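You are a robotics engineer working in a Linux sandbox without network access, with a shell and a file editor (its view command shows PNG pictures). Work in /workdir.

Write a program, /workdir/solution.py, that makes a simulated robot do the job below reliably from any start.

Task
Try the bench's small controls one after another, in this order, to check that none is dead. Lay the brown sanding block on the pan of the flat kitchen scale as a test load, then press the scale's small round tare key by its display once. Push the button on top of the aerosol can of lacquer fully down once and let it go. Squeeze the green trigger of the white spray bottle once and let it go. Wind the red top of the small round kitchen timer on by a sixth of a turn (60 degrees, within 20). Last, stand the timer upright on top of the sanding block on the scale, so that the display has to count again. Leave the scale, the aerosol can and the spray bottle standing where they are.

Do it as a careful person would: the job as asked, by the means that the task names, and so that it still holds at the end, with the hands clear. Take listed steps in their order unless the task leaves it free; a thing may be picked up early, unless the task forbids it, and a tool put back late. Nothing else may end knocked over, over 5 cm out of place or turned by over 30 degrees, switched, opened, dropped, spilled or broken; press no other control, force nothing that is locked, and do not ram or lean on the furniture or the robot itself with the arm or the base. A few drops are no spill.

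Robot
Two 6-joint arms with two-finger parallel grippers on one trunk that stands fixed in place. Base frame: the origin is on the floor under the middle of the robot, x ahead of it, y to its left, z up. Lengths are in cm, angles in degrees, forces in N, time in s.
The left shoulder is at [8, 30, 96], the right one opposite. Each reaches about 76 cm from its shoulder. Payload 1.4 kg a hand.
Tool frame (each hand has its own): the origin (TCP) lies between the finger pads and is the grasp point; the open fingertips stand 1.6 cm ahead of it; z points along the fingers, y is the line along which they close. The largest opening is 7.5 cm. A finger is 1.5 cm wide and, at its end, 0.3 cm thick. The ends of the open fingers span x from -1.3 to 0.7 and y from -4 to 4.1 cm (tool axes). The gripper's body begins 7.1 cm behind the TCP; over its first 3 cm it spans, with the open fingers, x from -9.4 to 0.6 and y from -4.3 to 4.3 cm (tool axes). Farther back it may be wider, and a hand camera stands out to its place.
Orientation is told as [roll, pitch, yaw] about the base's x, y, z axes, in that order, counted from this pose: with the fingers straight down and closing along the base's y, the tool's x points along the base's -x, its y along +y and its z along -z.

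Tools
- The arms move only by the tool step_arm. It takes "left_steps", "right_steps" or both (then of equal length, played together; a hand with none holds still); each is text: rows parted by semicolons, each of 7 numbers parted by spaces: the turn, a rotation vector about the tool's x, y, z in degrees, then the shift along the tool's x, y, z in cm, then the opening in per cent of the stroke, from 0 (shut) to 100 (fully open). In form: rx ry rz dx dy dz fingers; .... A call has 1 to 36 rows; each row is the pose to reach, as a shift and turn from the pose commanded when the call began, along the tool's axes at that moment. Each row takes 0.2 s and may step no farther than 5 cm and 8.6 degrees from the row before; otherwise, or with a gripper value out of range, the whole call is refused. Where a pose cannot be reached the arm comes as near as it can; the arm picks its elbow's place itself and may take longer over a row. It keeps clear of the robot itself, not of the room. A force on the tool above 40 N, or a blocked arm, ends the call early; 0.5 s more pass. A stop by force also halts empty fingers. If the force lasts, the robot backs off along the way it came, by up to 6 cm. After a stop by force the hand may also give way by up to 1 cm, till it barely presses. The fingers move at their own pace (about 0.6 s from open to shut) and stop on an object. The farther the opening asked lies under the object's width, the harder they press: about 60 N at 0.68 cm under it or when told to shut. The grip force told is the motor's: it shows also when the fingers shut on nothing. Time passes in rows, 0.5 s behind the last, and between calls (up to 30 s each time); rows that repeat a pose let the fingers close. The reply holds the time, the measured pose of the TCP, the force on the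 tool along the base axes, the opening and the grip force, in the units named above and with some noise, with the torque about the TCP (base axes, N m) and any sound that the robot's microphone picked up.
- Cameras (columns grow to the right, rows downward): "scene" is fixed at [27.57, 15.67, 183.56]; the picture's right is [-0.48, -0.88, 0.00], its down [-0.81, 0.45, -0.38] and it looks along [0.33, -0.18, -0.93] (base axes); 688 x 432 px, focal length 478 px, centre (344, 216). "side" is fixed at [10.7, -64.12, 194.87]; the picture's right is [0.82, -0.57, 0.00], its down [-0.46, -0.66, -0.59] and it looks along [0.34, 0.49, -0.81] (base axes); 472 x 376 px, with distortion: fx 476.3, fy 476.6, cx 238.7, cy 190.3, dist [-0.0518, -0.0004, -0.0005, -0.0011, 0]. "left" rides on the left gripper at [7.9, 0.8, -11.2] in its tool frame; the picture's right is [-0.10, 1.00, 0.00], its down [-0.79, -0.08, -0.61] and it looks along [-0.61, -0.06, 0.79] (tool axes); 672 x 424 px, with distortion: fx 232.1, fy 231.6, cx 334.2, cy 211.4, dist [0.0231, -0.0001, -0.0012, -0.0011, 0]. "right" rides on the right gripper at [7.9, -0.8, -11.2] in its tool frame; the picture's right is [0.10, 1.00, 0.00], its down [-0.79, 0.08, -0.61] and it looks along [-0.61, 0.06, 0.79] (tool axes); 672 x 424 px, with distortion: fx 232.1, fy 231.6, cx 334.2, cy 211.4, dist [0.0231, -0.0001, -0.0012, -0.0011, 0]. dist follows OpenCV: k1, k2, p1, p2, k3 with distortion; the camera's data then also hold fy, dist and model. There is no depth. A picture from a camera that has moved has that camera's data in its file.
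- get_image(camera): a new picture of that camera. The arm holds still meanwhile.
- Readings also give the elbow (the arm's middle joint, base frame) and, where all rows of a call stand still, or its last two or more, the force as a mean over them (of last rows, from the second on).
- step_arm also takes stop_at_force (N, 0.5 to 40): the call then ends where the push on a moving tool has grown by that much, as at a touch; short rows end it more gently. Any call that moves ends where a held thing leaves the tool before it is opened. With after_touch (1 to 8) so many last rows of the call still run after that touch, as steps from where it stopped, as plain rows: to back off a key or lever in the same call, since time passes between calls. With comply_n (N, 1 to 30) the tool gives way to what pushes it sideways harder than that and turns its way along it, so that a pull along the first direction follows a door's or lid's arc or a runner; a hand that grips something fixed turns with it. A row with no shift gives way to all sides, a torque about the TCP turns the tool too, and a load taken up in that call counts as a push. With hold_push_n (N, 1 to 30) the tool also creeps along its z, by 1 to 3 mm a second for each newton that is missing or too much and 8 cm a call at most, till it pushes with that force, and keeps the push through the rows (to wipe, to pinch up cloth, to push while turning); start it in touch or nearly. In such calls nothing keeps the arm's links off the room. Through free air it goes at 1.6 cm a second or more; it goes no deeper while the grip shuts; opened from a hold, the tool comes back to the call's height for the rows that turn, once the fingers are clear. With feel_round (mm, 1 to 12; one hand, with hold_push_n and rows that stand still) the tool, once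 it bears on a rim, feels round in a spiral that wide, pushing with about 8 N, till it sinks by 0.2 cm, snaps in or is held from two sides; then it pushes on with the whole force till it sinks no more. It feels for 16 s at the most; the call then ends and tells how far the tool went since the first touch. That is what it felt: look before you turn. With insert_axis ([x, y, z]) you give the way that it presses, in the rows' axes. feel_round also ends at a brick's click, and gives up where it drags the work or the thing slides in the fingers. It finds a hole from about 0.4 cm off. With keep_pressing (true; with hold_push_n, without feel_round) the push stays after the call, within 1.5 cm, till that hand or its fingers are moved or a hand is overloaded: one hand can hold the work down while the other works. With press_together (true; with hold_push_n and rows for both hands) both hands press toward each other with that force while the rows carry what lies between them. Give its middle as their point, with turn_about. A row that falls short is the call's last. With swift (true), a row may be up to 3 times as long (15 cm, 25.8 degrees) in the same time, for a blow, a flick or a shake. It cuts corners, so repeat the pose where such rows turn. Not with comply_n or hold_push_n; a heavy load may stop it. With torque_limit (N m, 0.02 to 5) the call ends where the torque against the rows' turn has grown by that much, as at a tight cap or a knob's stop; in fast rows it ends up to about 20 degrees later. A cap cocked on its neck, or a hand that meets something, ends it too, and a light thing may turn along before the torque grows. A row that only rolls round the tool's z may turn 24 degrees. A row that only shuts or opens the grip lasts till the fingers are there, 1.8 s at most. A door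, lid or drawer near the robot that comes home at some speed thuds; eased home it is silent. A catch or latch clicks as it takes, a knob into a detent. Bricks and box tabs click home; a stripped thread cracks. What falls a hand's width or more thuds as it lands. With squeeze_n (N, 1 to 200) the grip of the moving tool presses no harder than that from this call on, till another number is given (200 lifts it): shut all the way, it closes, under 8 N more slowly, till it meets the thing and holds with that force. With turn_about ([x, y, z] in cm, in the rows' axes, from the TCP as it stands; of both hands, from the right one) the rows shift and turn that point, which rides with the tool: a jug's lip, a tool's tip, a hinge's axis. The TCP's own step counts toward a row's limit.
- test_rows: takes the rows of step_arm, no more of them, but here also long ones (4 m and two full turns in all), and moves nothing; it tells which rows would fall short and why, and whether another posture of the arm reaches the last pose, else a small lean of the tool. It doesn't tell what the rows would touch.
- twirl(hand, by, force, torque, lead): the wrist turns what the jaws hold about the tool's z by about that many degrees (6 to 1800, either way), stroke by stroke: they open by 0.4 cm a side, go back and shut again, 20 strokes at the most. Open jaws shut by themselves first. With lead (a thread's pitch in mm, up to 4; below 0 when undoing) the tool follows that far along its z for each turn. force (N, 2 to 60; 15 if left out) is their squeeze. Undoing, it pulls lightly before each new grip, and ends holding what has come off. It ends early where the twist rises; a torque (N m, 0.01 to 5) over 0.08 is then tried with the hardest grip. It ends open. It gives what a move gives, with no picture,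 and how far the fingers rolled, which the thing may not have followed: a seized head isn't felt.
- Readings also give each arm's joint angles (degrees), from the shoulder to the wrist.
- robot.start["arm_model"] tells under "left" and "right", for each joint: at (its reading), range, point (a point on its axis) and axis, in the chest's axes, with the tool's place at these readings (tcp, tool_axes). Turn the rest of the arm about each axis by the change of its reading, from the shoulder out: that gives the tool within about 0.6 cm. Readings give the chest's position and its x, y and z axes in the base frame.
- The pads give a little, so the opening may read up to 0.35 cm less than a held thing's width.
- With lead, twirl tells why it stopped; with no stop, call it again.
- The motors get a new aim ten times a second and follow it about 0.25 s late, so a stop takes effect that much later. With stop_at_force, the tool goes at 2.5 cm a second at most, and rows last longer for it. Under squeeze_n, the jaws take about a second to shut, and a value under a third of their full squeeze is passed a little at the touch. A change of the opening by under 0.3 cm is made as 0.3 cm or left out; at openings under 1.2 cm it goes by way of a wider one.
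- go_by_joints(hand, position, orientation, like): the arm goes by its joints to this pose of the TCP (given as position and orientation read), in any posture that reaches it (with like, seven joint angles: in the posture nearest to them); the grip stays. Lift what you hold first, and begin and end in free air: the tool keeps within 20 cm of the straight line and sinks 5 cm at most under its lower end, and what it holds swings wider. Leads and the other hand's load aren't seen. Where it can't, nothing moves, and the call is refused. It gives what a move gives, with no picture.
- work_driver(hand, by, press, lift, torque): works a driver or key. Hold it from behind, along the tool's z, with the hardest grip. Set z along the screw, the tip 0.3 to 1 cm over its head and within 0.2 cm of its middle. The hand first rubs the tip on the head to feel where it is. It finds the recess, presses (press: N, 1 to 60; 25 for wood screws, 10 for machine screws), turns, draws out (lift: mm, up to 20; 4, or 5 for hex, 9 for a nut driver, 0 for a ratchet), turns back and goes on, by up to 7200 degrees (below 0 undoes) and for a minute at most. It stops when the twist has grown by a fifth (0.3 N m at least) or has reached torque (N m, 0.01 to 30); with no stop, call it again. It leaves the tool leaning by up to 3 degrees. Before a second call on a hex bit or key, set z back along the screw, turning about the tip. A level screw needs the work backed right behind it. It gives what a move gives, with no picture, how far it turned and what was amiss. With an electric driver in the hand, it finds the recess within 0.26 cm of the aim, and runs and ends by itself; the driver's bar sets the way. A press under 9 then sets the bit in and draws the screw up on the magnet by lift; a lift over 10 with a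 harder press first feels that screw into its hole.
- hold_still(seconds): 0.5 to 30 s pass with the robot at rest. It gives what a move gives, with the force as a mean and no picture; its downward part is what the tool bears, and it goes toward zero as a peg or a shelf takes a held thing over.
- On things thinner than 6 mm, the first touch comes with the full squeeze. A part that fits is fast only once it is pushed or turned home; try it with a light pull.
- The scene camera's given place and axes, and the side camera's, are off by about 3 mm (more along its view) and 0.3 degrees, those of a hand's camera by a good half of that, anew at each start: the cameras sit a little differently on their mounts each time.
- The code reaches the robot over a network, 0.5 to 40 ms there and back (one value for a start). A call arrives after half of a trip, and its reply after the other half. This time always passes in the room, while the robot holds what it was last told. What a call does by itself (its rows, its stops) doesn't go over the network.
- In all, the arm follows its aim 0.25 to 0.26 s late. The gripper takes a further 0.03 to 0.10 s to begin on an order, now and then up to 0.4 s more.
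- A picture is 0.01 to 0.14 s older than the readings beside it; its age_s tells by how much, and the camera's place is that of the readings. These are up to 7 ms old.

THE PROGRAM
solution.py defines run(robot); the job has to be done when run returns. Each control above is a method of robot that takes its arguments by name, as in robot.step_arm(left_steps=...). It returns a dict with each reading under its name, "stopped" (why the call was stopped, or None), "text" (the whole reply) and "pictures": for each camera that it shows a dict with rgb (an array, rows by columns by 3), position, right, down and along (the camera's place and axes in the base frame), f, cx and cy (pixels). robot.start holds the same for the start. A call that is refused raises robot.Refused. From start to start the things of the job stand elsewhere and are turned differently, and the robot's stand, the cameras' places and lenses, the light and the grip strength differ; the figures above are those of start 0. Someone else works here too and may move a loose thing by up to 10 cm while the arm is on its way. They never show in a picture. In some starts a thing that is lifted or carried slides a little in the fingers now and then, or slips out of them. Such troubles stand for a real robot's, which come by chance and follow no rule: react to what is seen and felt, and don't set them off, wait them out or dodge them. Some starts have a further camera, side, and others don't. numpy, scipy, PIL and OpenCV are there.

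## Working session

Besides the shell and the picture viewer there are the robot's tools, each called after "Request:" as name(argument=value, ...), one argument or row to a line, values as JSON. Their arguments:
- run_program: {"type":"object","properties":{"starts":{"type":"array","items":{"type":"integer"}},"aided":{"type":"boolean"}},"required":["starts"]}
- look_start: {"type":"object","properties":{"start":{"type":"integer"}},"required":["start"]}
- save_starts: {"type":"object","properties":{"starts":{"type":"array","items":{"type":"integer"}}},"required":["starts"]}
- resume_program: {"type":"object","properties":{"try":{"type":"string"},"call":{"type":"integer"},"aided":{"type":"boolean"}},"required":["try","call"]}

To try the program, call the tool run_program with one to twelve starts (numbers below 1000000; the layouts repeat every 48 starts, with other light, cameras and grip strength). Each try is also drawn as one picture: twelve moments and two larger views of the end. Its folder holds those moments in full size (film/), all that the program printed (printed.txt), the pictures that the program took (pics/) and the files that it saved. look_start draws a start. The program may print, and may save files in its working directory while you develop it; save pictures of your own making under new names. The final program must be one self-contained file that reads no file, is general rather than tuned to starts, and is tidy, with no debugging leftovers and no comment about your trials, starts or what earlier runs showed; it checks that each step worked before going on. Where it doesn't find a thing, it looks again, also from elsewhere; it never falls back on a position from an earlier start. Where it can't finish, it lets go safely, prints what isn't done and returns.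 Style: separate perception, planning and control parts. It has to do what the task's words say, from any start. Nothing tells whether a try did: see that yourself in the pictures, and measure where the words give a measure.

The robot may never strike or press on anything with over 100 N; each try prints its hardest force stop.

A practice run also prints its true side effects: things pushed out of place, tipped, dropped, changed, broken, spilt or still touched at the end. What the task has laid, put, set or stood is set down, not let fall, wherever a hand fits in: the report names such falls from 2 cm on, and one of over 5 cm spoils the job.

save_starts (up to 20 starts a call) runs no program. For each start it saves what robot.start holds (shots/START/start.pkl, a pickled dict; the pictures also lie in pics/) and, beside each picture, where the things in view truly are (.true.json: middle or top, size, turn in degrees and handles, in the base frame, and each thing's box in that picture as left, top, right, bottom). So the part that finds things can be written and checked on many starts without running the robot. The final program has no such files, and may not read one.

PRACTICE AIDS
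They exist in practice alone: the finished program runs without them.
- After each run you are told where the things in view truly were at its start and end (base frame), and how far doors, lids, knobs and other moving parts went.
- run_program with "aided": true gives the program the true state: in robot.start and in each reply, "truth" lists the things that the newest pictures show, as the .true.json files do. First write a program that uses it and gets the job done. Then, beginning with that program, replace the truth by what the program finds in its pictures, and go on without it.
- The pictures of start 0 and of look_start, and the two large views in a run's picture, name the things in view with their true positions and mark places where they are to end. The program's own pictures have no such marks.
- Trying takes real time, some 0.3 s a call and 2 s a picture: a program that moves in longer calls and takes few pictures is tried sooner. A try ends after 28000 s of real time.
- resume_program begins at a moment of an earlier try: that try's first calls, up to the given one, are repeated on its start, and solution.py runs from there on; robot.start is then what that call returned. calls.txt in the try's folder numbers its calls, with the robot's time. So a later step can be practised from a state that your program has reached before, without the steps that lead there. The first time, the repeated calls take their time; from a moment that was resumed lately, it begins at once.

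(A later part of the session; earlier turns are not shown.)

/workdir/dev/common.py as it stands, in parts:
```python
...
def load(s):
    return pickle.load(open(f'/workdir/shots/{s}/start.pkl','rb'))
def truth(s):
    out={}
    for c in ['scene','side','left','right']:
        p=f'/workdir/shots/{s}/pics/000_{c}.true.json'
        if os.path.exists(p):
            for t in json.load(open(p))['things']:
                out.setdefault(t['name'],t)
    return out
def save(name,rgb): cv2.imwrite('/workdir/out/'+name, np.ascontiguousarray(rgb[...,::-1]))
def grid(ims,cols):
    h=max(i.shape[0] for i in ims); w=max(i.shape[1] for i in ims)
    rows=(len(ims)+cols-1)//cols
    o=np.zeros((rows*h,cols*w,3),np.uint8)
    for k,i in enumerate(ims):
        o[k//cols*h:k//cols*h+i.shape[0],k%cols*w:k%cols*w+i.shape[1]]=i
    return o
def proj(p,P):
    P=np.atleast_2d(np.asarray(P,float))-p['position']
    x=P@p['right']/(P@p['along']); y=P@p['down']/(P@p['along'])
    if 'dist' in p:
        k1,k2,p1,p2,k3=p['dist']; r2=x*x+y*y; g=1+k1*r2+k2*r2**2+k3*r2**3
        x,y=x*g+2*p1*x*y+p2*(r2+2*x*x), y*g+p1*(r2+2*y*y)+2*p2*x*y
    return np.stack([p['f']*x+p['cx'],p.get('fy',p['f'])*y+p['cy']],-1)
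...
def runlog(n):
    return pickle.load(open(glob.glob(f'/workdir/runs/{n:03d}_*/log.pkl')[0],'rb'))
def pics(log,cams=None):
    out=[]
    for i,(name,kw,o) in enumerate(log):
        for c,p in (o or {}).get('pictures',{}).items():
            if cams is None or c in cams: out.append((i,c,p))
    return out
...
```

```bash
cd /workdir; cat $(ls -d runs/* | tail -1)/out.txt | cut -c1-230
```

```text
servo [ 59.2 -23.  102.2] err [ 0.1 -0.  -0.2] q [ 8.6 37.5 50.8 53.7 95.5  6.8]
r 12.0 at [ 59.2 -23.  102. ] lag [0.6 0.1 2. ] [ 0.3 -3.4 -0.2] F [-2.9, 0.0, 2.3] op 0.0 39.4  [-0.0, [60.0, -23.0, 89.0], 0, array([ 0. , -1.2, -1.2, -1.1,  0.3,  0. ])]
r 13.2 at [ 59.2 -23.  101.9] lag [1.3 0.1 3.1] [ 0.6 -6.1 -0.2] F [3.7, -0.3, 7.5] op 0.0 38.8  [0.02, [60.0, -23.0, 89.0], 0, array([ 0. , -1.9, -1.5, -2.6,  0.4,  0. ])]
r 14.3 at [ 59.2 -23.  101.9] lag [1.6 0.2 3.7] [ 0.8 -7.4 -0.2] F [-4.0, -0.9, 3.6] op 0.0 39.4  [-0.0, [60.0, -23.0, 89.0], 0, array([ 0. , -2.4, -1.5, -3.5,  0.4,  0. ])]
r 15.4 at [ 59.2 -23.  101.8] lag [1.9 0.2 4.2] [ 0.9 -8.4 -0.2] F [-4.4, -0.2, 3.8] op 0.0 39.2 {'heard': 'click'} [0.03, [60.0, -23.0, 89.0], 0, array([ 0. , -2.5, -2.2, -3.8,  0.3,  0. ])]
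r 16.6 at [ 59.2 -23.  101.7] lag [2.3 0.3 4.6] [ 1.2 -9.8 -0.2] F [4.3, 1.0, 11.0] op 0.0 38.9 {'heard': 'click'} [0.17, [60.0, -23.0, 89.0], 0, array([ 0. , -3.1, -1.6, -5.2,  0.4,  0. ])]
r 17.7 at [ 59.2 -23.  101.6] lag [2.6 0.3 5.2] [  1.3 -11.1  -0.3] F [0.7, 0.2, 9.5] op 0.0 39.4  [0.17, [60.0, -23.0, 89.0], 0, array([ 0. , -3.5, -1.8, -5.9,  0.3,  0. ])]
r 18.9 at [ 59.2 -23.  101.6] lag [3.  0.3 5.6] [  1.6 -12.3  -0.2] F [-4.0, -0.7, 7.9] op 0.0 39.5  [0.16, [60.0, -23.0, 89.0], 0, array([ 0. , -3.9, -2.1, -6.3,  0.3,  0. ])]
r 20.0 at [ 59.2 -22.9 101.5] lag [3.4 0.4 6.1] [  1.6 -13.4  -0.2] F [3.1, 1.0, 11.5] op 0.0 39.3  [0.25, [60.0, -23.0, 89.0], 0, array([ 0. , -4.1, -2.6, -6.9,  0.4,  0. ])]
r 21.1 at [ 59.1 -23.  101.4] lag [3.7 0.4 6.5] [  1.8 -14.2  -0.1] F [-5.2, -0.2, 8.4] op 0.0 39.2  [0.25, [60.0, -23.0, 89.0], 0, array([ 0. , -3.9, -3.5, -6.7,  0.4,  0. ])]
r 22.3 at [ 59.1 -23.  101.3] lag [4.1 0.5 6.9] [  1.9 -15.6  -0.3] F [2.5, 0.3, 13.9] op 0.0 38.3  [0.3, [60.0, -23.0, 89.0], 0, array([ 0. , -4.5, -3.3, -7.9,  0.4,  0. ])]
r 23.4 at [ 59.  -23.  101.2] lag [4.4 0.5 7.4] [  2.1 -16.8  -0.3] F [-2.2, 0.0, 11.0] op 0.0 39.2  [0.3, [60.0, -23.0, 89.0], 0, array([-0.1, -5. , -3.4, -8.6,  0.5,  0. ])]
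r 24.6 at [ 59.  -22.9 101.2] lag [4.8 0.6 7.8] [  2.2 -18.1  -0.2] F [0.5, 1.0, 15.0] op 0.0 39.7  [0.3, [60.0, -23.0, 89.0], 0, array([ 0. , -5.4, -3.5, -9.4,  0.5, -0.1])]
r 25.7 at [ 59.  -23.  101.2] lag [5.2 0.6 8.3] [  2.4 -19.4  -0.1] F [1.2, 1.3, 15.3] op 0.0 38.9  [0.3, [60.0, -23.0, 89.0], 0, array([  0. ,  -5.7,  -3.8, -10.1,   0.5,  -0.1])]
r 26.8 at [ 59.  -23.  101.1] lag [5.6 0.7 8.7] [  2.5 -20.7  -0.2] F [-3.7, 0.4, 13.4] op 0.0 39.5  [0.3, [60.0, -23.0, 89.0], 0, array([  0. ,  -6.1,  -3.9, -10.8,   0.5,  -0.1])]
r 27.9 at [ 59.  -22.9 101.1] lag [6.  0.8 9.2] [  2.8 -21.8  -0.1] F [1.5, 0.2, 18.1] op 0.0 40.0  [0.3, [60.0, -23.0, 89.0], 0, array([  0. ,  -6.2,  -4.6, -11. ,   0.6,   0. ])]
r 29.1 at [ 59.  -23.  101.1] lag [6.4 0.8 9.5] [  2.8 -23.1  -0.3] F [-4.5, -0.1, 14.9] op 0.0 39.8  [0.3, [60.0, -23.0, 89.0], 0, array([  0. ,  -6.8,  -4.5, -12. ,   0.6,  -0.1])]
r 30.6 at [ 59.2 -23.  103.2] lag [ 0.  -0.  -0.1] [0.  0.3 0. ] F [-2.5, -0.8, -1.7] op 0.0 39.7  [-0.0, [60.0, -23.0, 89.0], 0, array([-0.1,  0.6, -1. ,  0.7, -0.1,  0. ])]
```

```bash
cd /workdir/dev; python3 -c "
from common import *
for n in (10,11,12,13):
    L=runlog(n)
    for i,(name,kw,o) in enumerate(L):
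        if o and o.get('heard'): print(n,i,[l for l in o['text'].split('\n') if not l.startswith(('left_','right_','chest'))])
L=runlog(13); P=pics(L[1:],['right']); L2=runlog(12); P+=pics(L2[1:],['right'])[:2]; P+=pics(runlog(10)[1:],['right'])[-9:-1:1][:6]
ims=[cv2.resize(p['rgb'][::-1,::-1][150:330,250:430],None,fx=1.8,fy=1.8,interpolation=cv2.INTER_CUBIC) for i,c,p in P]
save('z.png',grid(ims,4))
" | cut -c1-330
```

```text
10 40 ['time_s: 49.0', "right joints allow a turn about the tool's z of: [120.0, -120.0]", 'heard: click']
10 60 ['time_s: 68.8', "right joints allow a turn about the tool's z of: [110.0, -120.0]", 'heard: click']
10 87 ['time_s: 96.5', "right joints allow a turn about the tool's z of: [110.0, -110.0]", 'heard: click', 'stops so far: 1']
11 14 ['time_s: 15.9', "right joints allow a turn about the tool's z of: [110.0, -120.0]", 'heard: click']
11 25 ['time_s: 26.7', "right joints allow a turn about the tool's z of: [110.0, -120.0]", 'heard: click']
11 31 ['time_s: 35.2', "right joints allow a turn about the tool's z of: [110.0, -120.0]", 'heard: click', 'stops so far: 1', 'stopped in row 17 (right hand): the arm was blocked (hand on something outside); the commanded pose is now the measured one']
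11 43 ['time_s: 50.1', "right joints allow a turn about the tool's z of: [110.0, -120.0]", 'heard: click', 'stops so far: 2', 'stopped in row 11 (right hand): the arm was blocked (hand on something outside); the commanded pose is now the measured one']
12 11 ['time_s: 16.3', "right joints allow a turn about the tool's z of: [110.0, -120.0]", 'heard: click']
12 24 ['time_s: 25.4', "right joints allow a turn about the tool's z of: [110.0, -120.0]", 'heard: click', 'stops so far: 1', 'stopped in row 1 (right hand): the arm was blocked (hand on something outside); the commanded pose is now the measured one']
13 14 ['time_s: 15.4', "right joints allow a turn about the tool's z of: [110.0, -130.0]", 'heard: click']
13 15 ['time_s: 16.6', "right joints allow a turn about the tool's z of: [110.0, -130.0]", 'heard: click']
```

View /workdir/out/z.png

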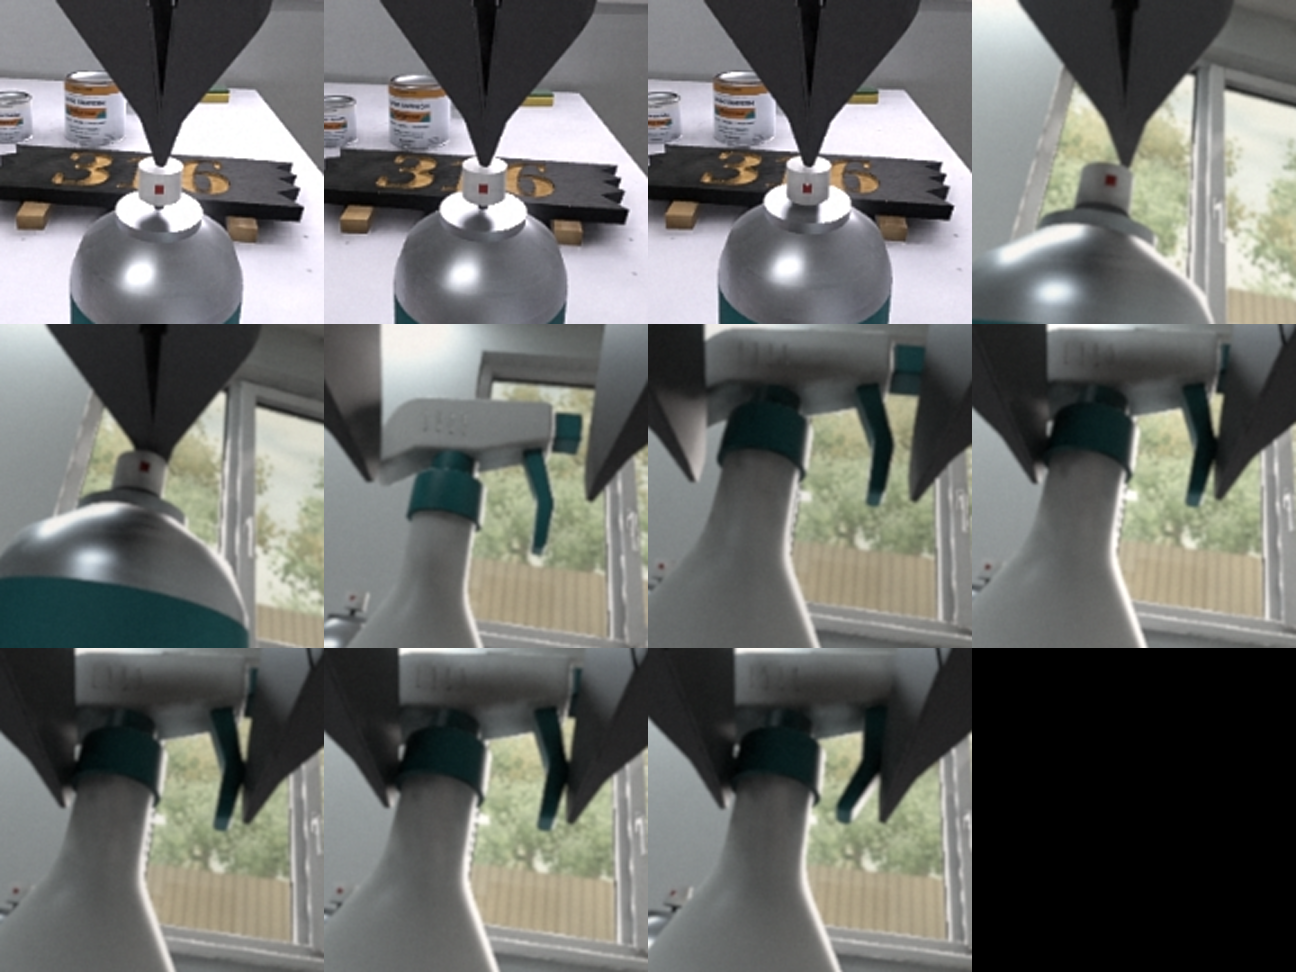

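```bash
cd /workdir/dev; cat >> common.py <<'E'
def plane(p,origin,u,v,ur,vr,ppc=20,gridstep=1):
    us=np.arange(ur[0],ur[1],1/ppc); vs=np.arange(vr[1],vr[0],-1/ppc)
    U,V=np.meshgrid(us,vs); P=np.asarray(origin,float)+U[...,None]*np.asarray(u,float)+V[...,None]*np.asarray(v,float)
    uv=proj(p,P.reshape(-1,3)).reshape(U.shape+(2,)).astype(np.float32)
    im=cv2.remap(p['rgb'],uv[...,0],uv[...,1],cv2.INTER_CUBIC)
    return gridon(im,ur,vr,ppc,gridstep) if gridstep else im
def gridon(im,ur,vr,ppc,step=1):
    im=np.ascontiguousarray(im); o=im.copy()
    for a in range(int(np.ceil(ur[0])),int(ur[1])+1):
        if a%step==0:
            x=int(round((a-ur[0])*ppc)); cv2.line(o,(x,0),(x,im.shape[0]),(255,0,255),1)
            if a%(2*step)==0: cv2.putText(im,str(a),(x+1,10),0,.35,(255,255,0),1); cv2.putText(o,str(a),(x+1,10),0,.35,(255,255,0),1)
    for b in range(int(np.ceil(vr[0])),int(vr[1])+1):
        if b%step==0:
            y=int(round((vr[1]-b)*ppc)); cv2.line(o,(0,y),(im.shape[1],y),(255,0,255),1)
            if b%(2*step)==0: cv2.putText(im,str(b),(0,y-1),0,.35,(255,255,0),1); cv2.putText(o,str(b),(0,y-1),0,.35,(255,255,0),1)
    return cv2.addWeighted(im,.75,o,.25,0)
E
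cat > a2.py <<'E'
from common import *
def avg(ims):
    ref=ims[0].astype(np.float32)
    for rep in range(2):
        out=[]
        for im in ims:
            a=cv2.GaussianBlur(cv2.Laplacian(cv2.GaussianBlur(im.astype(np.float32).mean(2),(0,0),4),cv2.CV_32F),(0,0),1); b=cv2.Laplacian(cv2.GaussianBlur(ref.mean(2),(0,0),4),cv2.CV_32F)
            m=28; r=cv2.matchTemplate(a,b[m:-m,m:-m],cv2.TM_CCOEFF_NORMED); y,x=np.unravel_index(r.argmax(),r.shape)
            out.append((im,x-m,y-m))
        mx=np.median([o[1] for o in out]); my=np.median([o[2] for o in out])
        ref=np.median([cv2.warpAffine(im,np.float32([[1,0,mx-x],[0,1,my-y]]),im.shape[1::-1],borderMode=cv2.BORDER_REPLICATE) for im,x,y in out],0).astype(np.float32)
    return ref.astype(np.uint8)
A=[];B=[];C=[];D=[]
for s in range(60):
    d=load(s); t=truth(s); c=t['kitchen scale']['centre']
    A.append(plane(d['pictures']['scene'],[c[0],c[1],81.8],[0,-1,0],[1,0,0],(-11,11),(-14,14),28,0))
    p=d['pictures']['side']
    if p['position'][0]>90 and abs(p['position'][1]+26)<30:
        c=t['spray bottle']['centre']; B.append(plane(p,[c[0],c[1],80],[0,1,0],[0,0,1],(-8,8),(0,28),28,0))
        c=t['rubber stamp']['centre']; D.append(plane(p,[c[0],c[1],80],[0,1,0],[0,0,1],(-5,5),(-3,11),28,0))
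save('z.png',np.hstack([gridon(avg(A),(-11,11),(-14,14),28),gridon(avg(B),(-8,8),(0,28),28),np.vstack([gridon(avg(D),(-5,5),(-3,11),28)]*2)]))
E
python3 a2.py
```

```text
(no output)
```

View /workdir/out/z.png

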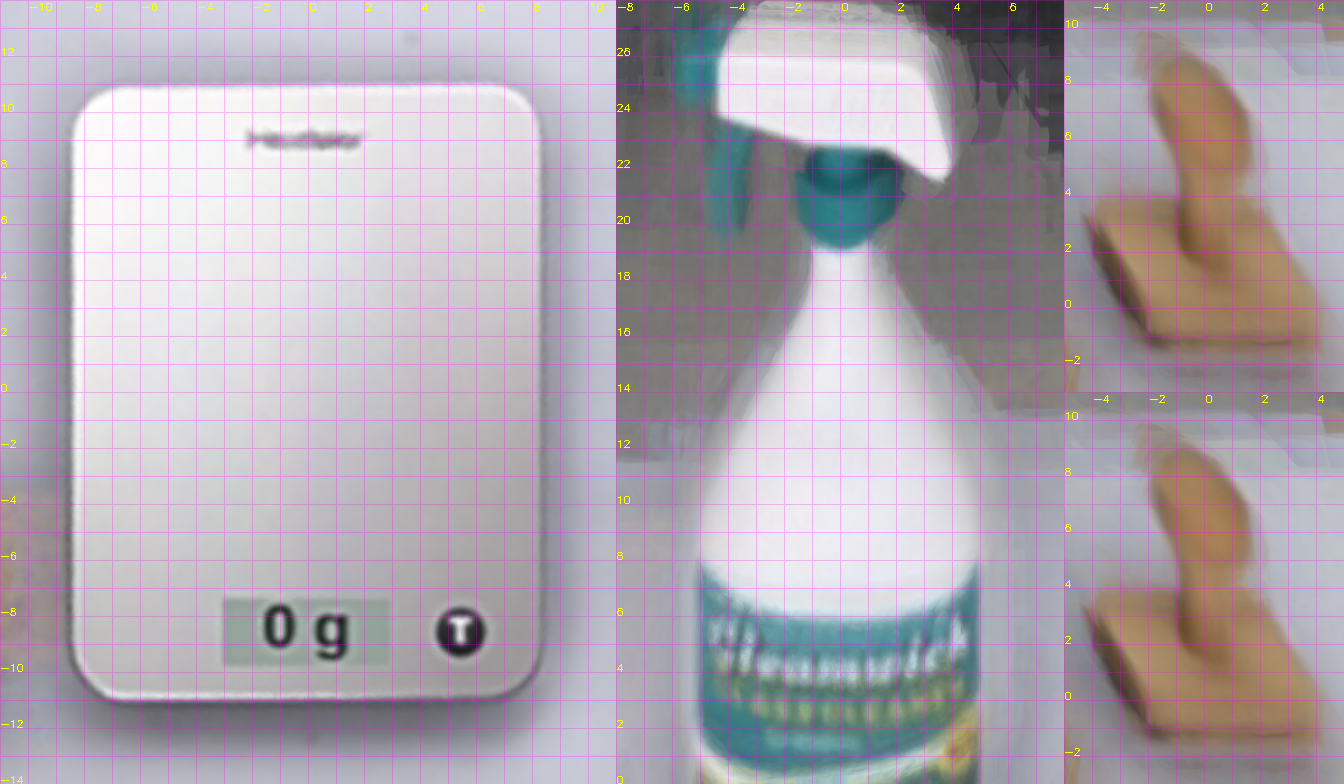

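```bash
cd /workdir; ls; ls dev out runs; cat dev/common.py; cat dev/kin.py; cat dev/explib.py
```

```text
dev
out
pics
runs
shots
solution.py
start0
dev:
a1.py
a2.py
common.py
e1.py
e2.py
e3.py
e4.py
e5.py
e6.py
e7.py
explib.py
kin.py

out:
g0.png
g12.png
g18.png
g6.png
s0.png
s12.png
s18.png
s6.png
z.png
z2.png

runs:
004_start0
005_start0
006_start0
007_start0
008_start0
009_start0
010_start0
011_start0
012_start0
013_start13
import pickle, json, numpy as np, cv2, os
def load(s):
    return pickle.load(open(f'/workdir/shots/{s}/start.pkl','rb'))
def truth(s):
    out={}
    for c in ['scene','side','left','right']:
        p=f'/workdir/shots/{s}/pics/000_{c}.true.json'
        if os.path.exists(p):
            for t in json.load(open(p))['things']:
                out.setdefault(t['name'],t)
    return out
def save(name,rgb): cv2.imwrite('/workdir/out/'+name, np.ascontiguousarray(rgb[...,::-1]))
def grid(ims,cols):
    h=max(i.shape[0] for i in ims); w=max(i.shape[1] for i in ims)
    rows=(len(ims)+cols-1)//cols
    o=np.zeros((rows*h,cols*w,3),np.uint8)
    for k,i in enumerate(ims):
        o[k//cols*h:k//cols*h+i.shape[0],k%cols*w:k%cols*w+i.shape[1]]=i
    return o
def proj(p,P):
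    P=np.atleast_2d(np.asarray(P,float))-p['position']
    x=P@p['right']/(P@p['along']); y=P@p['down']/(P@p['along'])
    if 'dist' in p:
        k1,k2,p1,p2,k3=p['dist']; r2=x*x+y*y; g=1+k1*r2+k2*r2**2+k3*r2**3
        x,y=x*g+2*p1*x*y+p2*(r2+2*x*x), y*g+p1*(r2+2*y*y)+2*p2*x*y
    return np.stack([p['f']*x+p['cx'],p.get('fy',p['f'])*y+p['cy']],-1)
def crop(p,P,half_cm,size=330):
    uv=proj(p,P)[0]; d=(np.asarray(P)-p['position'])@p['along']; h=half_cm*p['f']/d
    s=size/(2*h)
    M=np.array([[s,0,size/2-s*uv[0]],[0,s,size/2-s*uv[1]]])
    return cv2.warpAffine(p['rgb'],M,(size,size),flags=cv2.INTER_CUBIC)
import glob
def runlog(n):
    return pickle.load(open(glob.glob(f'/workdir/runs/{n:03d}_*/log.pkl')[0],'rb'))
def pics(log,cams=None):
    out=[]
    for i,(name,kw,o) in enumerate(log):
        for c,p in (o or {}).get('pictures',{}).items():
            if cams is None or c in cams: out.append((i,c,p))
    return out
def poly(im,p,P,col=(255,0,255),S=1):
    P=np.asarray(P,float)
    if ((P-p['position'])@p['along']).min()<1: return
    Q=np.concatenate([np.linspace(P[i],P[(i+1)%len(P)],6) for i in range(len(P))])
    uv=(proj(p,Q)+.5)*S-.5
    if np.abs(uv).max()<5000: cv2.polylines(im,[(uv*16).astype(np.int32)],True,col,1,cv2.LINE_AA,4)
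def rect(c,sx,sy,yaw,z):
    a=np.radians(yaw); u=np.array([np.cos(a),np.sin(a),0]); v=np.array([-np.sin(a),np.cos(a),0]); c=np.array([c[0],c[1],z])
    return np.array([c+u*sx/2*i+v*sy/2*j for i,j in[(1,1),(-1,1),(-1,-1),(1,-1)]])
def circ(c,r,z): 
    a=np.linspace(0,2*np.pi,24,endpoint=False); return np.c_[c[0]+r*np.cos(a),c[1]+r*np.sin(a),a*0+z]
def overlay(p,t,S=1):
    im=cv2.resize(p['rgb'],None,fx=S,fy=S,interpolation=cv2.INTER_CUBIC)
    for n in['sanding block','kitchen scale']:
        x=t[n]; poly(im,p,rect(x['centre'],*x['size'][:2],x['yaw'],x['foot_top_z'][1]),S=S)
    poly(im,p,circ(t['kitchen scale tare button']['centre'],.9,82.1),S=S)
    poly(im,p,circ(t['dial']['centre'],3,85.7),S=S); poly(im,p,circ(t['dial']['centre'],3,80),S=S)
    poly(im,p,circ(t['lacquer spray button']['centre'],.7,99.9),S=S); poly(im,p,circ(t['lacquer spray button']['centre'],3.3,80),S=S)
    tr=t['spray bottle trigger']; poly(im,p,[tr['pivot'],tr['handles'][0],tr['centre']],S=S)
    return im
def plane(p,origin,u,v,ur,vr,ppc=20,gridstep=1):
    us=np.arange(ur[0],ur[1],1/ppc); vs=np.arange(vr[1],vr[0],-1/ppc)
    U,V=np.meshgrid(us,vs); P=np.asarray(origin,float)+U[...,None]*np.asarray(u,float)+V[...,None]*np.asarray(v,float)
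    uv=proj(p,P.reshape(-1,3)).reshape(U.shape+(2,)).astype(np.float32)
    im=cv2.remap(p['rgb'],uv[...,0],uv[...,1],cv2.INTER_CUBIC)
    return gridon(im,ur,vr,ppc,gridstep) if gridstep else im
def gridon(im,ur,vr,ppc,step=1):
    im=np.ascontiguousarray(im); o=im.copy()
    for a in range(int(np.ceil(ur[0])),int(ur[1])+1):
        if a%step==0:
            x=int(round((a-ur[0])*ppc)); cv2.line(o,(x,0),(x,im.shape[0]),(255,0,255),1)
            if a%(2*step)==0: cv2.putText(im,str(a),(x+1,10),0,.35,(255,255,0),1); cv2.putText(o,str(a),(x+1,10),0,.35,(255,255,0),1)
    for b in range(int(np.ceil(vr[0])),int(vr[1])+1):
        if b%step==0:
            y=int(round((vr[1]-b)*ppc)); cv2.line(o,(0,y),(im.shape[1],y),(255,0,255),1)
            if b%(2*step)==0: cv2.putText(im,str(b),(0,y-1),0,.35,(255,255,0),1); cv2.putText(o,str(b),(0,y-1),0,.35,(255,255,0),1)
    return cv2.addWeighted(im,.75,o,.25,0)
import numpy as np
from scipy.spatial.transform import Rotation as Rot
R0=np.diag([-1.,1,-1])
def rpy2R(o): return Rot.from_euler('xyz',o,degrees=True).as_matrix()@R0
def R2rpy(R): return Rot.from_matrix(R@R0).as_euler('xyz',degrees=True)
def rv(v): return Rot.from_rotvec(np.asarray(v,float),degrees=True).as_matrix()
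def tov(R): return Rot.from_matrix(R).as_rotvec(degrees=True)
def tool(az,tilt,roll=0): return rv([0,0,az])@rv([0,-tilt,0])@R0@rv([0,0,roll])
class Kin:
    def __init__(s,start,hand):
        m=start['arm_model'][hand]; s.idx=[0,1,3,4,5,6]
        C=np.array(start['chest axes']).T; c=np.array(start['chest position'])
        s.q0=np.array(m['at'])[s.idx]; s.rng=np.array(m['range'])[s.idx]
        s.pt=np.array(m['point'])[s.idx]@C.T+c; s.ax=np.array(m['axis'])[s.idx]@C.T
        s.ax/=np.linalg.norm(s.ax,axis=1)[:,None]
        s.tcp=C@np.array(m['tcp'])+c; s.R=Rot.from_matrix(C@np.array(m['tool_axes']).T).as_matrix()
    def fk(s,q):
        R=np.eye(3); t=np.zeros(3); pts=[]; axs=[]
        for i in range(6):
            pts.append(R@s.pt[i]+t); axs.append(R@s.ax[i])
            r=rv(s.ax[i]*(q[i]-s.q0[i])); t=R@(s.pt[i]-r@s.pt[i])+t; R=R@r
        return R@s.tcp+t,R@s.R,np.array(pts),np.array(axs)
    def ik(s,p,R,q):
        q=np.array(q,float)
        for it in range(60):
            pp,RR,pts,axs=s.fk(q)
            e=np.r_[p-pp,np.radians(tov(R@RR.T))*20]
            if np.linalg.norm(e)<1e-3: break
            J=np.c_[np.cross(axs,pp-pts),axs*20].T
            dq=np.degrees(np.linalg.solve(J.T@J+np.eye(6)*.3,J.T@e))
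            q=np.clip(q+dq*min(1,20/np.abs(dq).max()),s.rng[:,0],s.rng[:,1])
        return q,np.linalg.norm(e)
import pickle
np.set_printoptions(precision=1,suppress=True,linewidth=220)
LOG=open('out.txt','w')
def say(*a): print(*a,file=LOG,flush=True)
class Rec:
    def __init__(s,robot):
        s.r=robot; s.log=[('start',{},robot.start)]; s.last=dict(robot.start)
        s.cmd={h:(np.array(s.last[h+'_position']),rpy2R(s.last[h+'_orientation'])) for h in('left','right')}
        s.grip={'left':100,'right':100}; s.K={h:Kin(robot.start,h) for h in('left','right')}
    def call(s,name,**kw):
        try: o=getattr(s.r,name)(**kw)
        except s.r.Refused as e:
            say('REFUSED',name,e); return None
        s.log.append((name,kw,o)); s.last.update({k:v for k,v in o.items() if k!='pictures'}); return o
    def pose(s,h): return np.array(s.last[h+'_position']),rpy2R(s.last[h+'_orientation'])
    def q(s,h): return np.array(s.last[h+'_joint angles'])[[0,1,3,4,5,6]]
    def rows(s,h,poses,hold=1,show=True,**kw):
        p0,Ra=s.cmd[h]
        poses=list(poses)+[poses[-1]]*hold
        fine=[]; a=(p0,Ra)
        for b in poses:
            w=tov(a[1].T@b[1]); n=int(max(1,np.ceil(np.linalg.norm(b[0]-a[0])/4.5),np.ceil(np.linalg.norm(w)/8)))
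            fine+=[(a[0]+(b[0]-a[0])*k/n,a[1]@rv(w*k/n)) for k in range(1,n+1)]; a=b
        poses=fine
        rows=[np.r_[tov(Ra.T@R@np.eye(3)),Ra.T@(p-p0),s.grip[h]] for p,R in poses]
        _,e=s.K[h].ik(*poses[-1],s.q(h))
        if e>.05: say('UNREACHABLE',e)
        o=s.call('step_arm',**{h+'_steps':';'.join(' '.join('%.3f'%x for x in r) for r in rows)},**kw)
        s.cmd[h]=poses[-1]
        if show or o['stopped']: s.show(h,o)
        if o['stopped']: s.cmd[h]=s.pose(h)
        return o
    def move(s,h,p=None,R=None,grip=None,step=3,ang=6,hold=1,show=True,**kw):
        p0,Ra=s.cmd[h]; p=p0 if p is None else np.array(p,float); R=Ra if R is None else R
        if grip is not None: s.grip[h]=grip
        d=p-p0; w=tov(Ra.T@R)
        n=int(max(1,np.ceil(np.linalg.norm(d)/step),np.ceil(np.linalg.norm(w)/ang)))
        return s.rows(h,[(p0+d*k/n,Ra@rv(w*k/n)) for k in range(1,n+1)],hold,show,**kw)
    def by(s,h,d,**kw): return s.move(h,s.cmd[h][0]+d,**kw)
    def servo(s,h,p,R,n=3,**kw):
        s.move(h,p,R,show=False,**kw)
        for k in range(n):
            pm,Rm=s.pose(h)
            if np.linalg.norm(pm-p)<.12: break
            s.move(h,s.cmd[h][0]+.8*(p-pm),show=False)
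        say('servo',np.array(p),'err',s.pose(h)[0]-p,'q',s.q(h))
    def show(s,h,o):
        pm,Rm=s.pose(h); p,R=s.cmd[h]
        ex={k:str(v)[:70] for k,v in o.items() if not k.startswith(('left_','right_','chest','left joints','right joints','stopped in','stops so')) and k not in('text','pictures','truth','time_s') and v}
        say(h[0],o['time_s'],'at',pm,'lag',(pm-p),tov(Rm@R.T).round(1),'F',o[h+'_ft_force'],'op',o[h+'_opening'],o[h+'_grip_force'],ex or '',s.watch(o))
    watch=lambda s,o:''
    def pic(s,*cams):
        for c in cams: o=s.call('get_image',camera=c)
        return o
    def dump(s): pickle.dump(s.log,open('log.pkl','wb'))
def T(o,name):
    for t in o['truth']:
        if t['name']==name: return t
    return {}
KP=np.array([80,80,80,10,10,10.])
def loaded(r,h,p,R,F,at=None,M=(0,0,0)):
    K=r.K[h]; q,_=K.ik(p,R,r.q(h)); pp,RR,pts,axs=K.fk(q)
    at=pp if at is None else at
    tau=np.cross(axs,(at-pts)/100)@np.array(F,float)+axs@np.array(M,float)
    return K.fk(q+np.degrees(tau/KP))[:2]
```

```bash
cd /workdir; ls shots/0 shots/0/pics; cat shots/0/pics/*scene*.true.json | head -120; python3 -c "
import pickle
s=pickle.load(open('shots/0/start.pkl','rb'))
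print(s.keys()); print(s['arm_model'])
"
```

```text
shots/0:
pics
start.pkl

shots/0/pics:
000_left.json
000_left.png
000_left.true.json
000_right.json
000_right.png
000_right.true.json
000_scene.json
000_scene.png
000_scene.true.json
000_side.json
000_side.png
000_side.true.json
{"time_s": 0.0, "things": [{"name": "sanding block", "centre": [57.6, 15.8, 81.5], "size": [11.0, 6.2, 3.0], "yaw": 18.0, "tilt": 0, "foot_top_z": [80.0, 83.0], "box": [251, 253, 307, 308]}, {"name": "kitchen scale pan", "top": [61.8, 0.0, 81.8], "size": [14.6, 14.0], "yaw": -90.0}, {"name": "kitchen scale tare button", "centre": [51.4, -5.5, 81.9], "handles": [[51.4, -5.5, 82.1]], "moves": "slides", "axis": [0.0, 0.0, -1.0], "now": -0.0, "shut_open": [0.0, 0.2], "box": [374, 254, 382, 262]}, {"name": "lacquer spray button", "centre": [70.0, -18.0, 99.2], "moves": "slides", "axis": [0.0, 0.0, -1.0], "now": -0.0, "shut_open": [0.0, 0.3], "box": [387, 124, 395, 134]}, {"name": "spray bottle trigger", "centre": [55.0, -29.9, 102.5], "handles": [[55.0, -30.6, 102.0]], "moves": "turns", "axis": [1.0, 0.0, 0.0], "pivot": [55.0, -29.5, 104.8], "now": -0.0, "shut_open": [0.0, 20.0], "box": [482, 153, 490, 161]}, {"name": "dial", "centre": [65.3, 30.0, 84.8], "moves": "turns", "axis": [0.0, 0.0, -1.0], "pivot": [65.3, 30.0, 83.9], "now": 0.0, "shut_open": [0.0, 355.0], "box": [185, 262, 217, 292]}, {"name": "kitchen timer", "centre": [65.3, 30.0, 81.7], "size": [6.2, 6.2, 3.4], "yaw": -104.0, "tilt": 0, "foot_top_z": [80.0, 83.4], "box": [193, 270, 220, 295]}, {"name": "rubber stamp", "centre": [53.0, 25.0, 83.9], "size": [6.2, 3.0, 7.8], "yaw": -90.0, "tilt": 0, "foot_top_z": [80.0, 87.8], "box": [233, 306, 266, 328]}, {"name": "spray bottle", "centre": [55.0, -26.3, 93.5], "size": [11.1, 5.8, 27.0],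 "yaw": 90.0, "tilt": 0, "foot_top_z": [80.0, 107.0], "box": [425, 134, 502, 222]}, {"name": "kitchen scale", "centre": [60.0, 0.0, 80.9], "size": [17.0, 22.0, 1.8], "yaw": -90.0, "tilt": 0, "foot_top_z": [80.0, 81.8], "box": [285, 186, 392, 295]}, {"name": "middle table drawer", "centre": [66.1, 50.0, 70.1], "handles": [[44.9, 50.0, 71.5]], "moves": "slides", "axis": [-1.0, 0.0, 0.0], "now": 0.0, "shut_open": [0.0, 32.0], "box": [141, 404, 192, 432]}, {"name": "lacquer spray can", "centre": [70.0, -18.0, 89.0], "size": [6.6, 6.6, 18.0], "yaw": -90.0, "tilt": 0, "foot_top_z": [80.0, 98.0], "box": [370, 124, 405, 184]}, {"name": "right table drawer", "centre": [66.1, -0.5, 70.1], "handles": [[44.9, -0.5, 71.5]], "moves": "slides", "axis": [-1.0, 0.0, 0.0], "now": 0.0, "shut_open": [0.0, 32.0], "box": [350, 293, 392, 317]}]}dict_keys(['stopped', 'text', 'time_s', 'left_position', 'left_orientation', 'left_ft_force', 'left_ft_torque', 'left_opening', 'left_grip_force', 'left_joint angles', 'left_elbow', 'right_position', 'right_orientation', 'right_ft_force', 'right_ft_torque', 'right_opening', 'right_grip_force', 'right_joint angles', 'right_elbow', 'chest position', 'chest axes', 'pictures', 'arm_model'])
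{'left': {'at': [-0.26, 26.63, 0.0, 93.3, 59.72, 89.69, -0.28], 'range': [[-148.0, 173.0], [-88.0, 118.0], [0.0, 0.0], [2.0, 175.0], [-88.0, 88.0], [2.0, 178.0], [-118.0, 118.0]], 'point': [[6.0, 30.0, -4.09], [8.0, 30.01, 0.0], [8.0, 30.01, 0.0], [19.83, 30.06, 23.6], [44.06, 30.17, 16.58], [48.06, 30.19, 9.2], [44.13, 30.15, 5.65]], 'axis': [[0.0, 0.0, -1.0], [-0.0045, 1.0, 0.0], [0.0, 0.0, 0.0], [-0.0045, 1.0, 0.0], [-0.0045, 1.0, 0.0], [1.0, 0.0045, 0.0061], [-0.0062, 0.0054, 1.0]], 'slides': [False, False, False, False, False, False, False], 'tcp': [39.81, 30.08, -7.48], 'tool_axes': [[-1.0, 0.0005, -0.0062], [0.0005, 1.0, -0.0054], [0.0062, -0.0054, -1.0]]}, 'right': {'at': [0.23, 8.01, 0.0, 118.34, 53.59, 89.62, -0.27], 'range': [[-148.0, 173.0], [-88.0, 118.0], [0.0, 0.0], [2.0, 175.0], [-88.0, 88.0], [2.0, 178.0], [-118.0, 118.0]], 'point': [[6.0, -30.0, -4.09], [8.0, -29.99, 0.0], [8.0, -29.99, 0.0], [11.68, -29.98, 26.14], [34.97, -29.88, 16.45], [38.93, -29.87, 9.06], [34.98, -29.86, 5.52]], 'axis': [[0.0, 0.0, 1.0], [-0.0039, 1.0, 0.0], [0.0, 0.0, 0.0], [-0.0039, 1.0, 0.0], [-0.0039, 1.0, 0.0], [-1.0, -0.0039, -0.0011], [0.0011, 0.0066, -1.0]], 'slides': [False, False, False, False, False, False, False], 'tcp': [30.59, -29.81, -7.58], 'tool_axes': [[-1.0, -0.0086, -0.0012], [-0.0086, 0.9999, 0.0066], [0.0011, 0.0066, -1.0]]}}
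```

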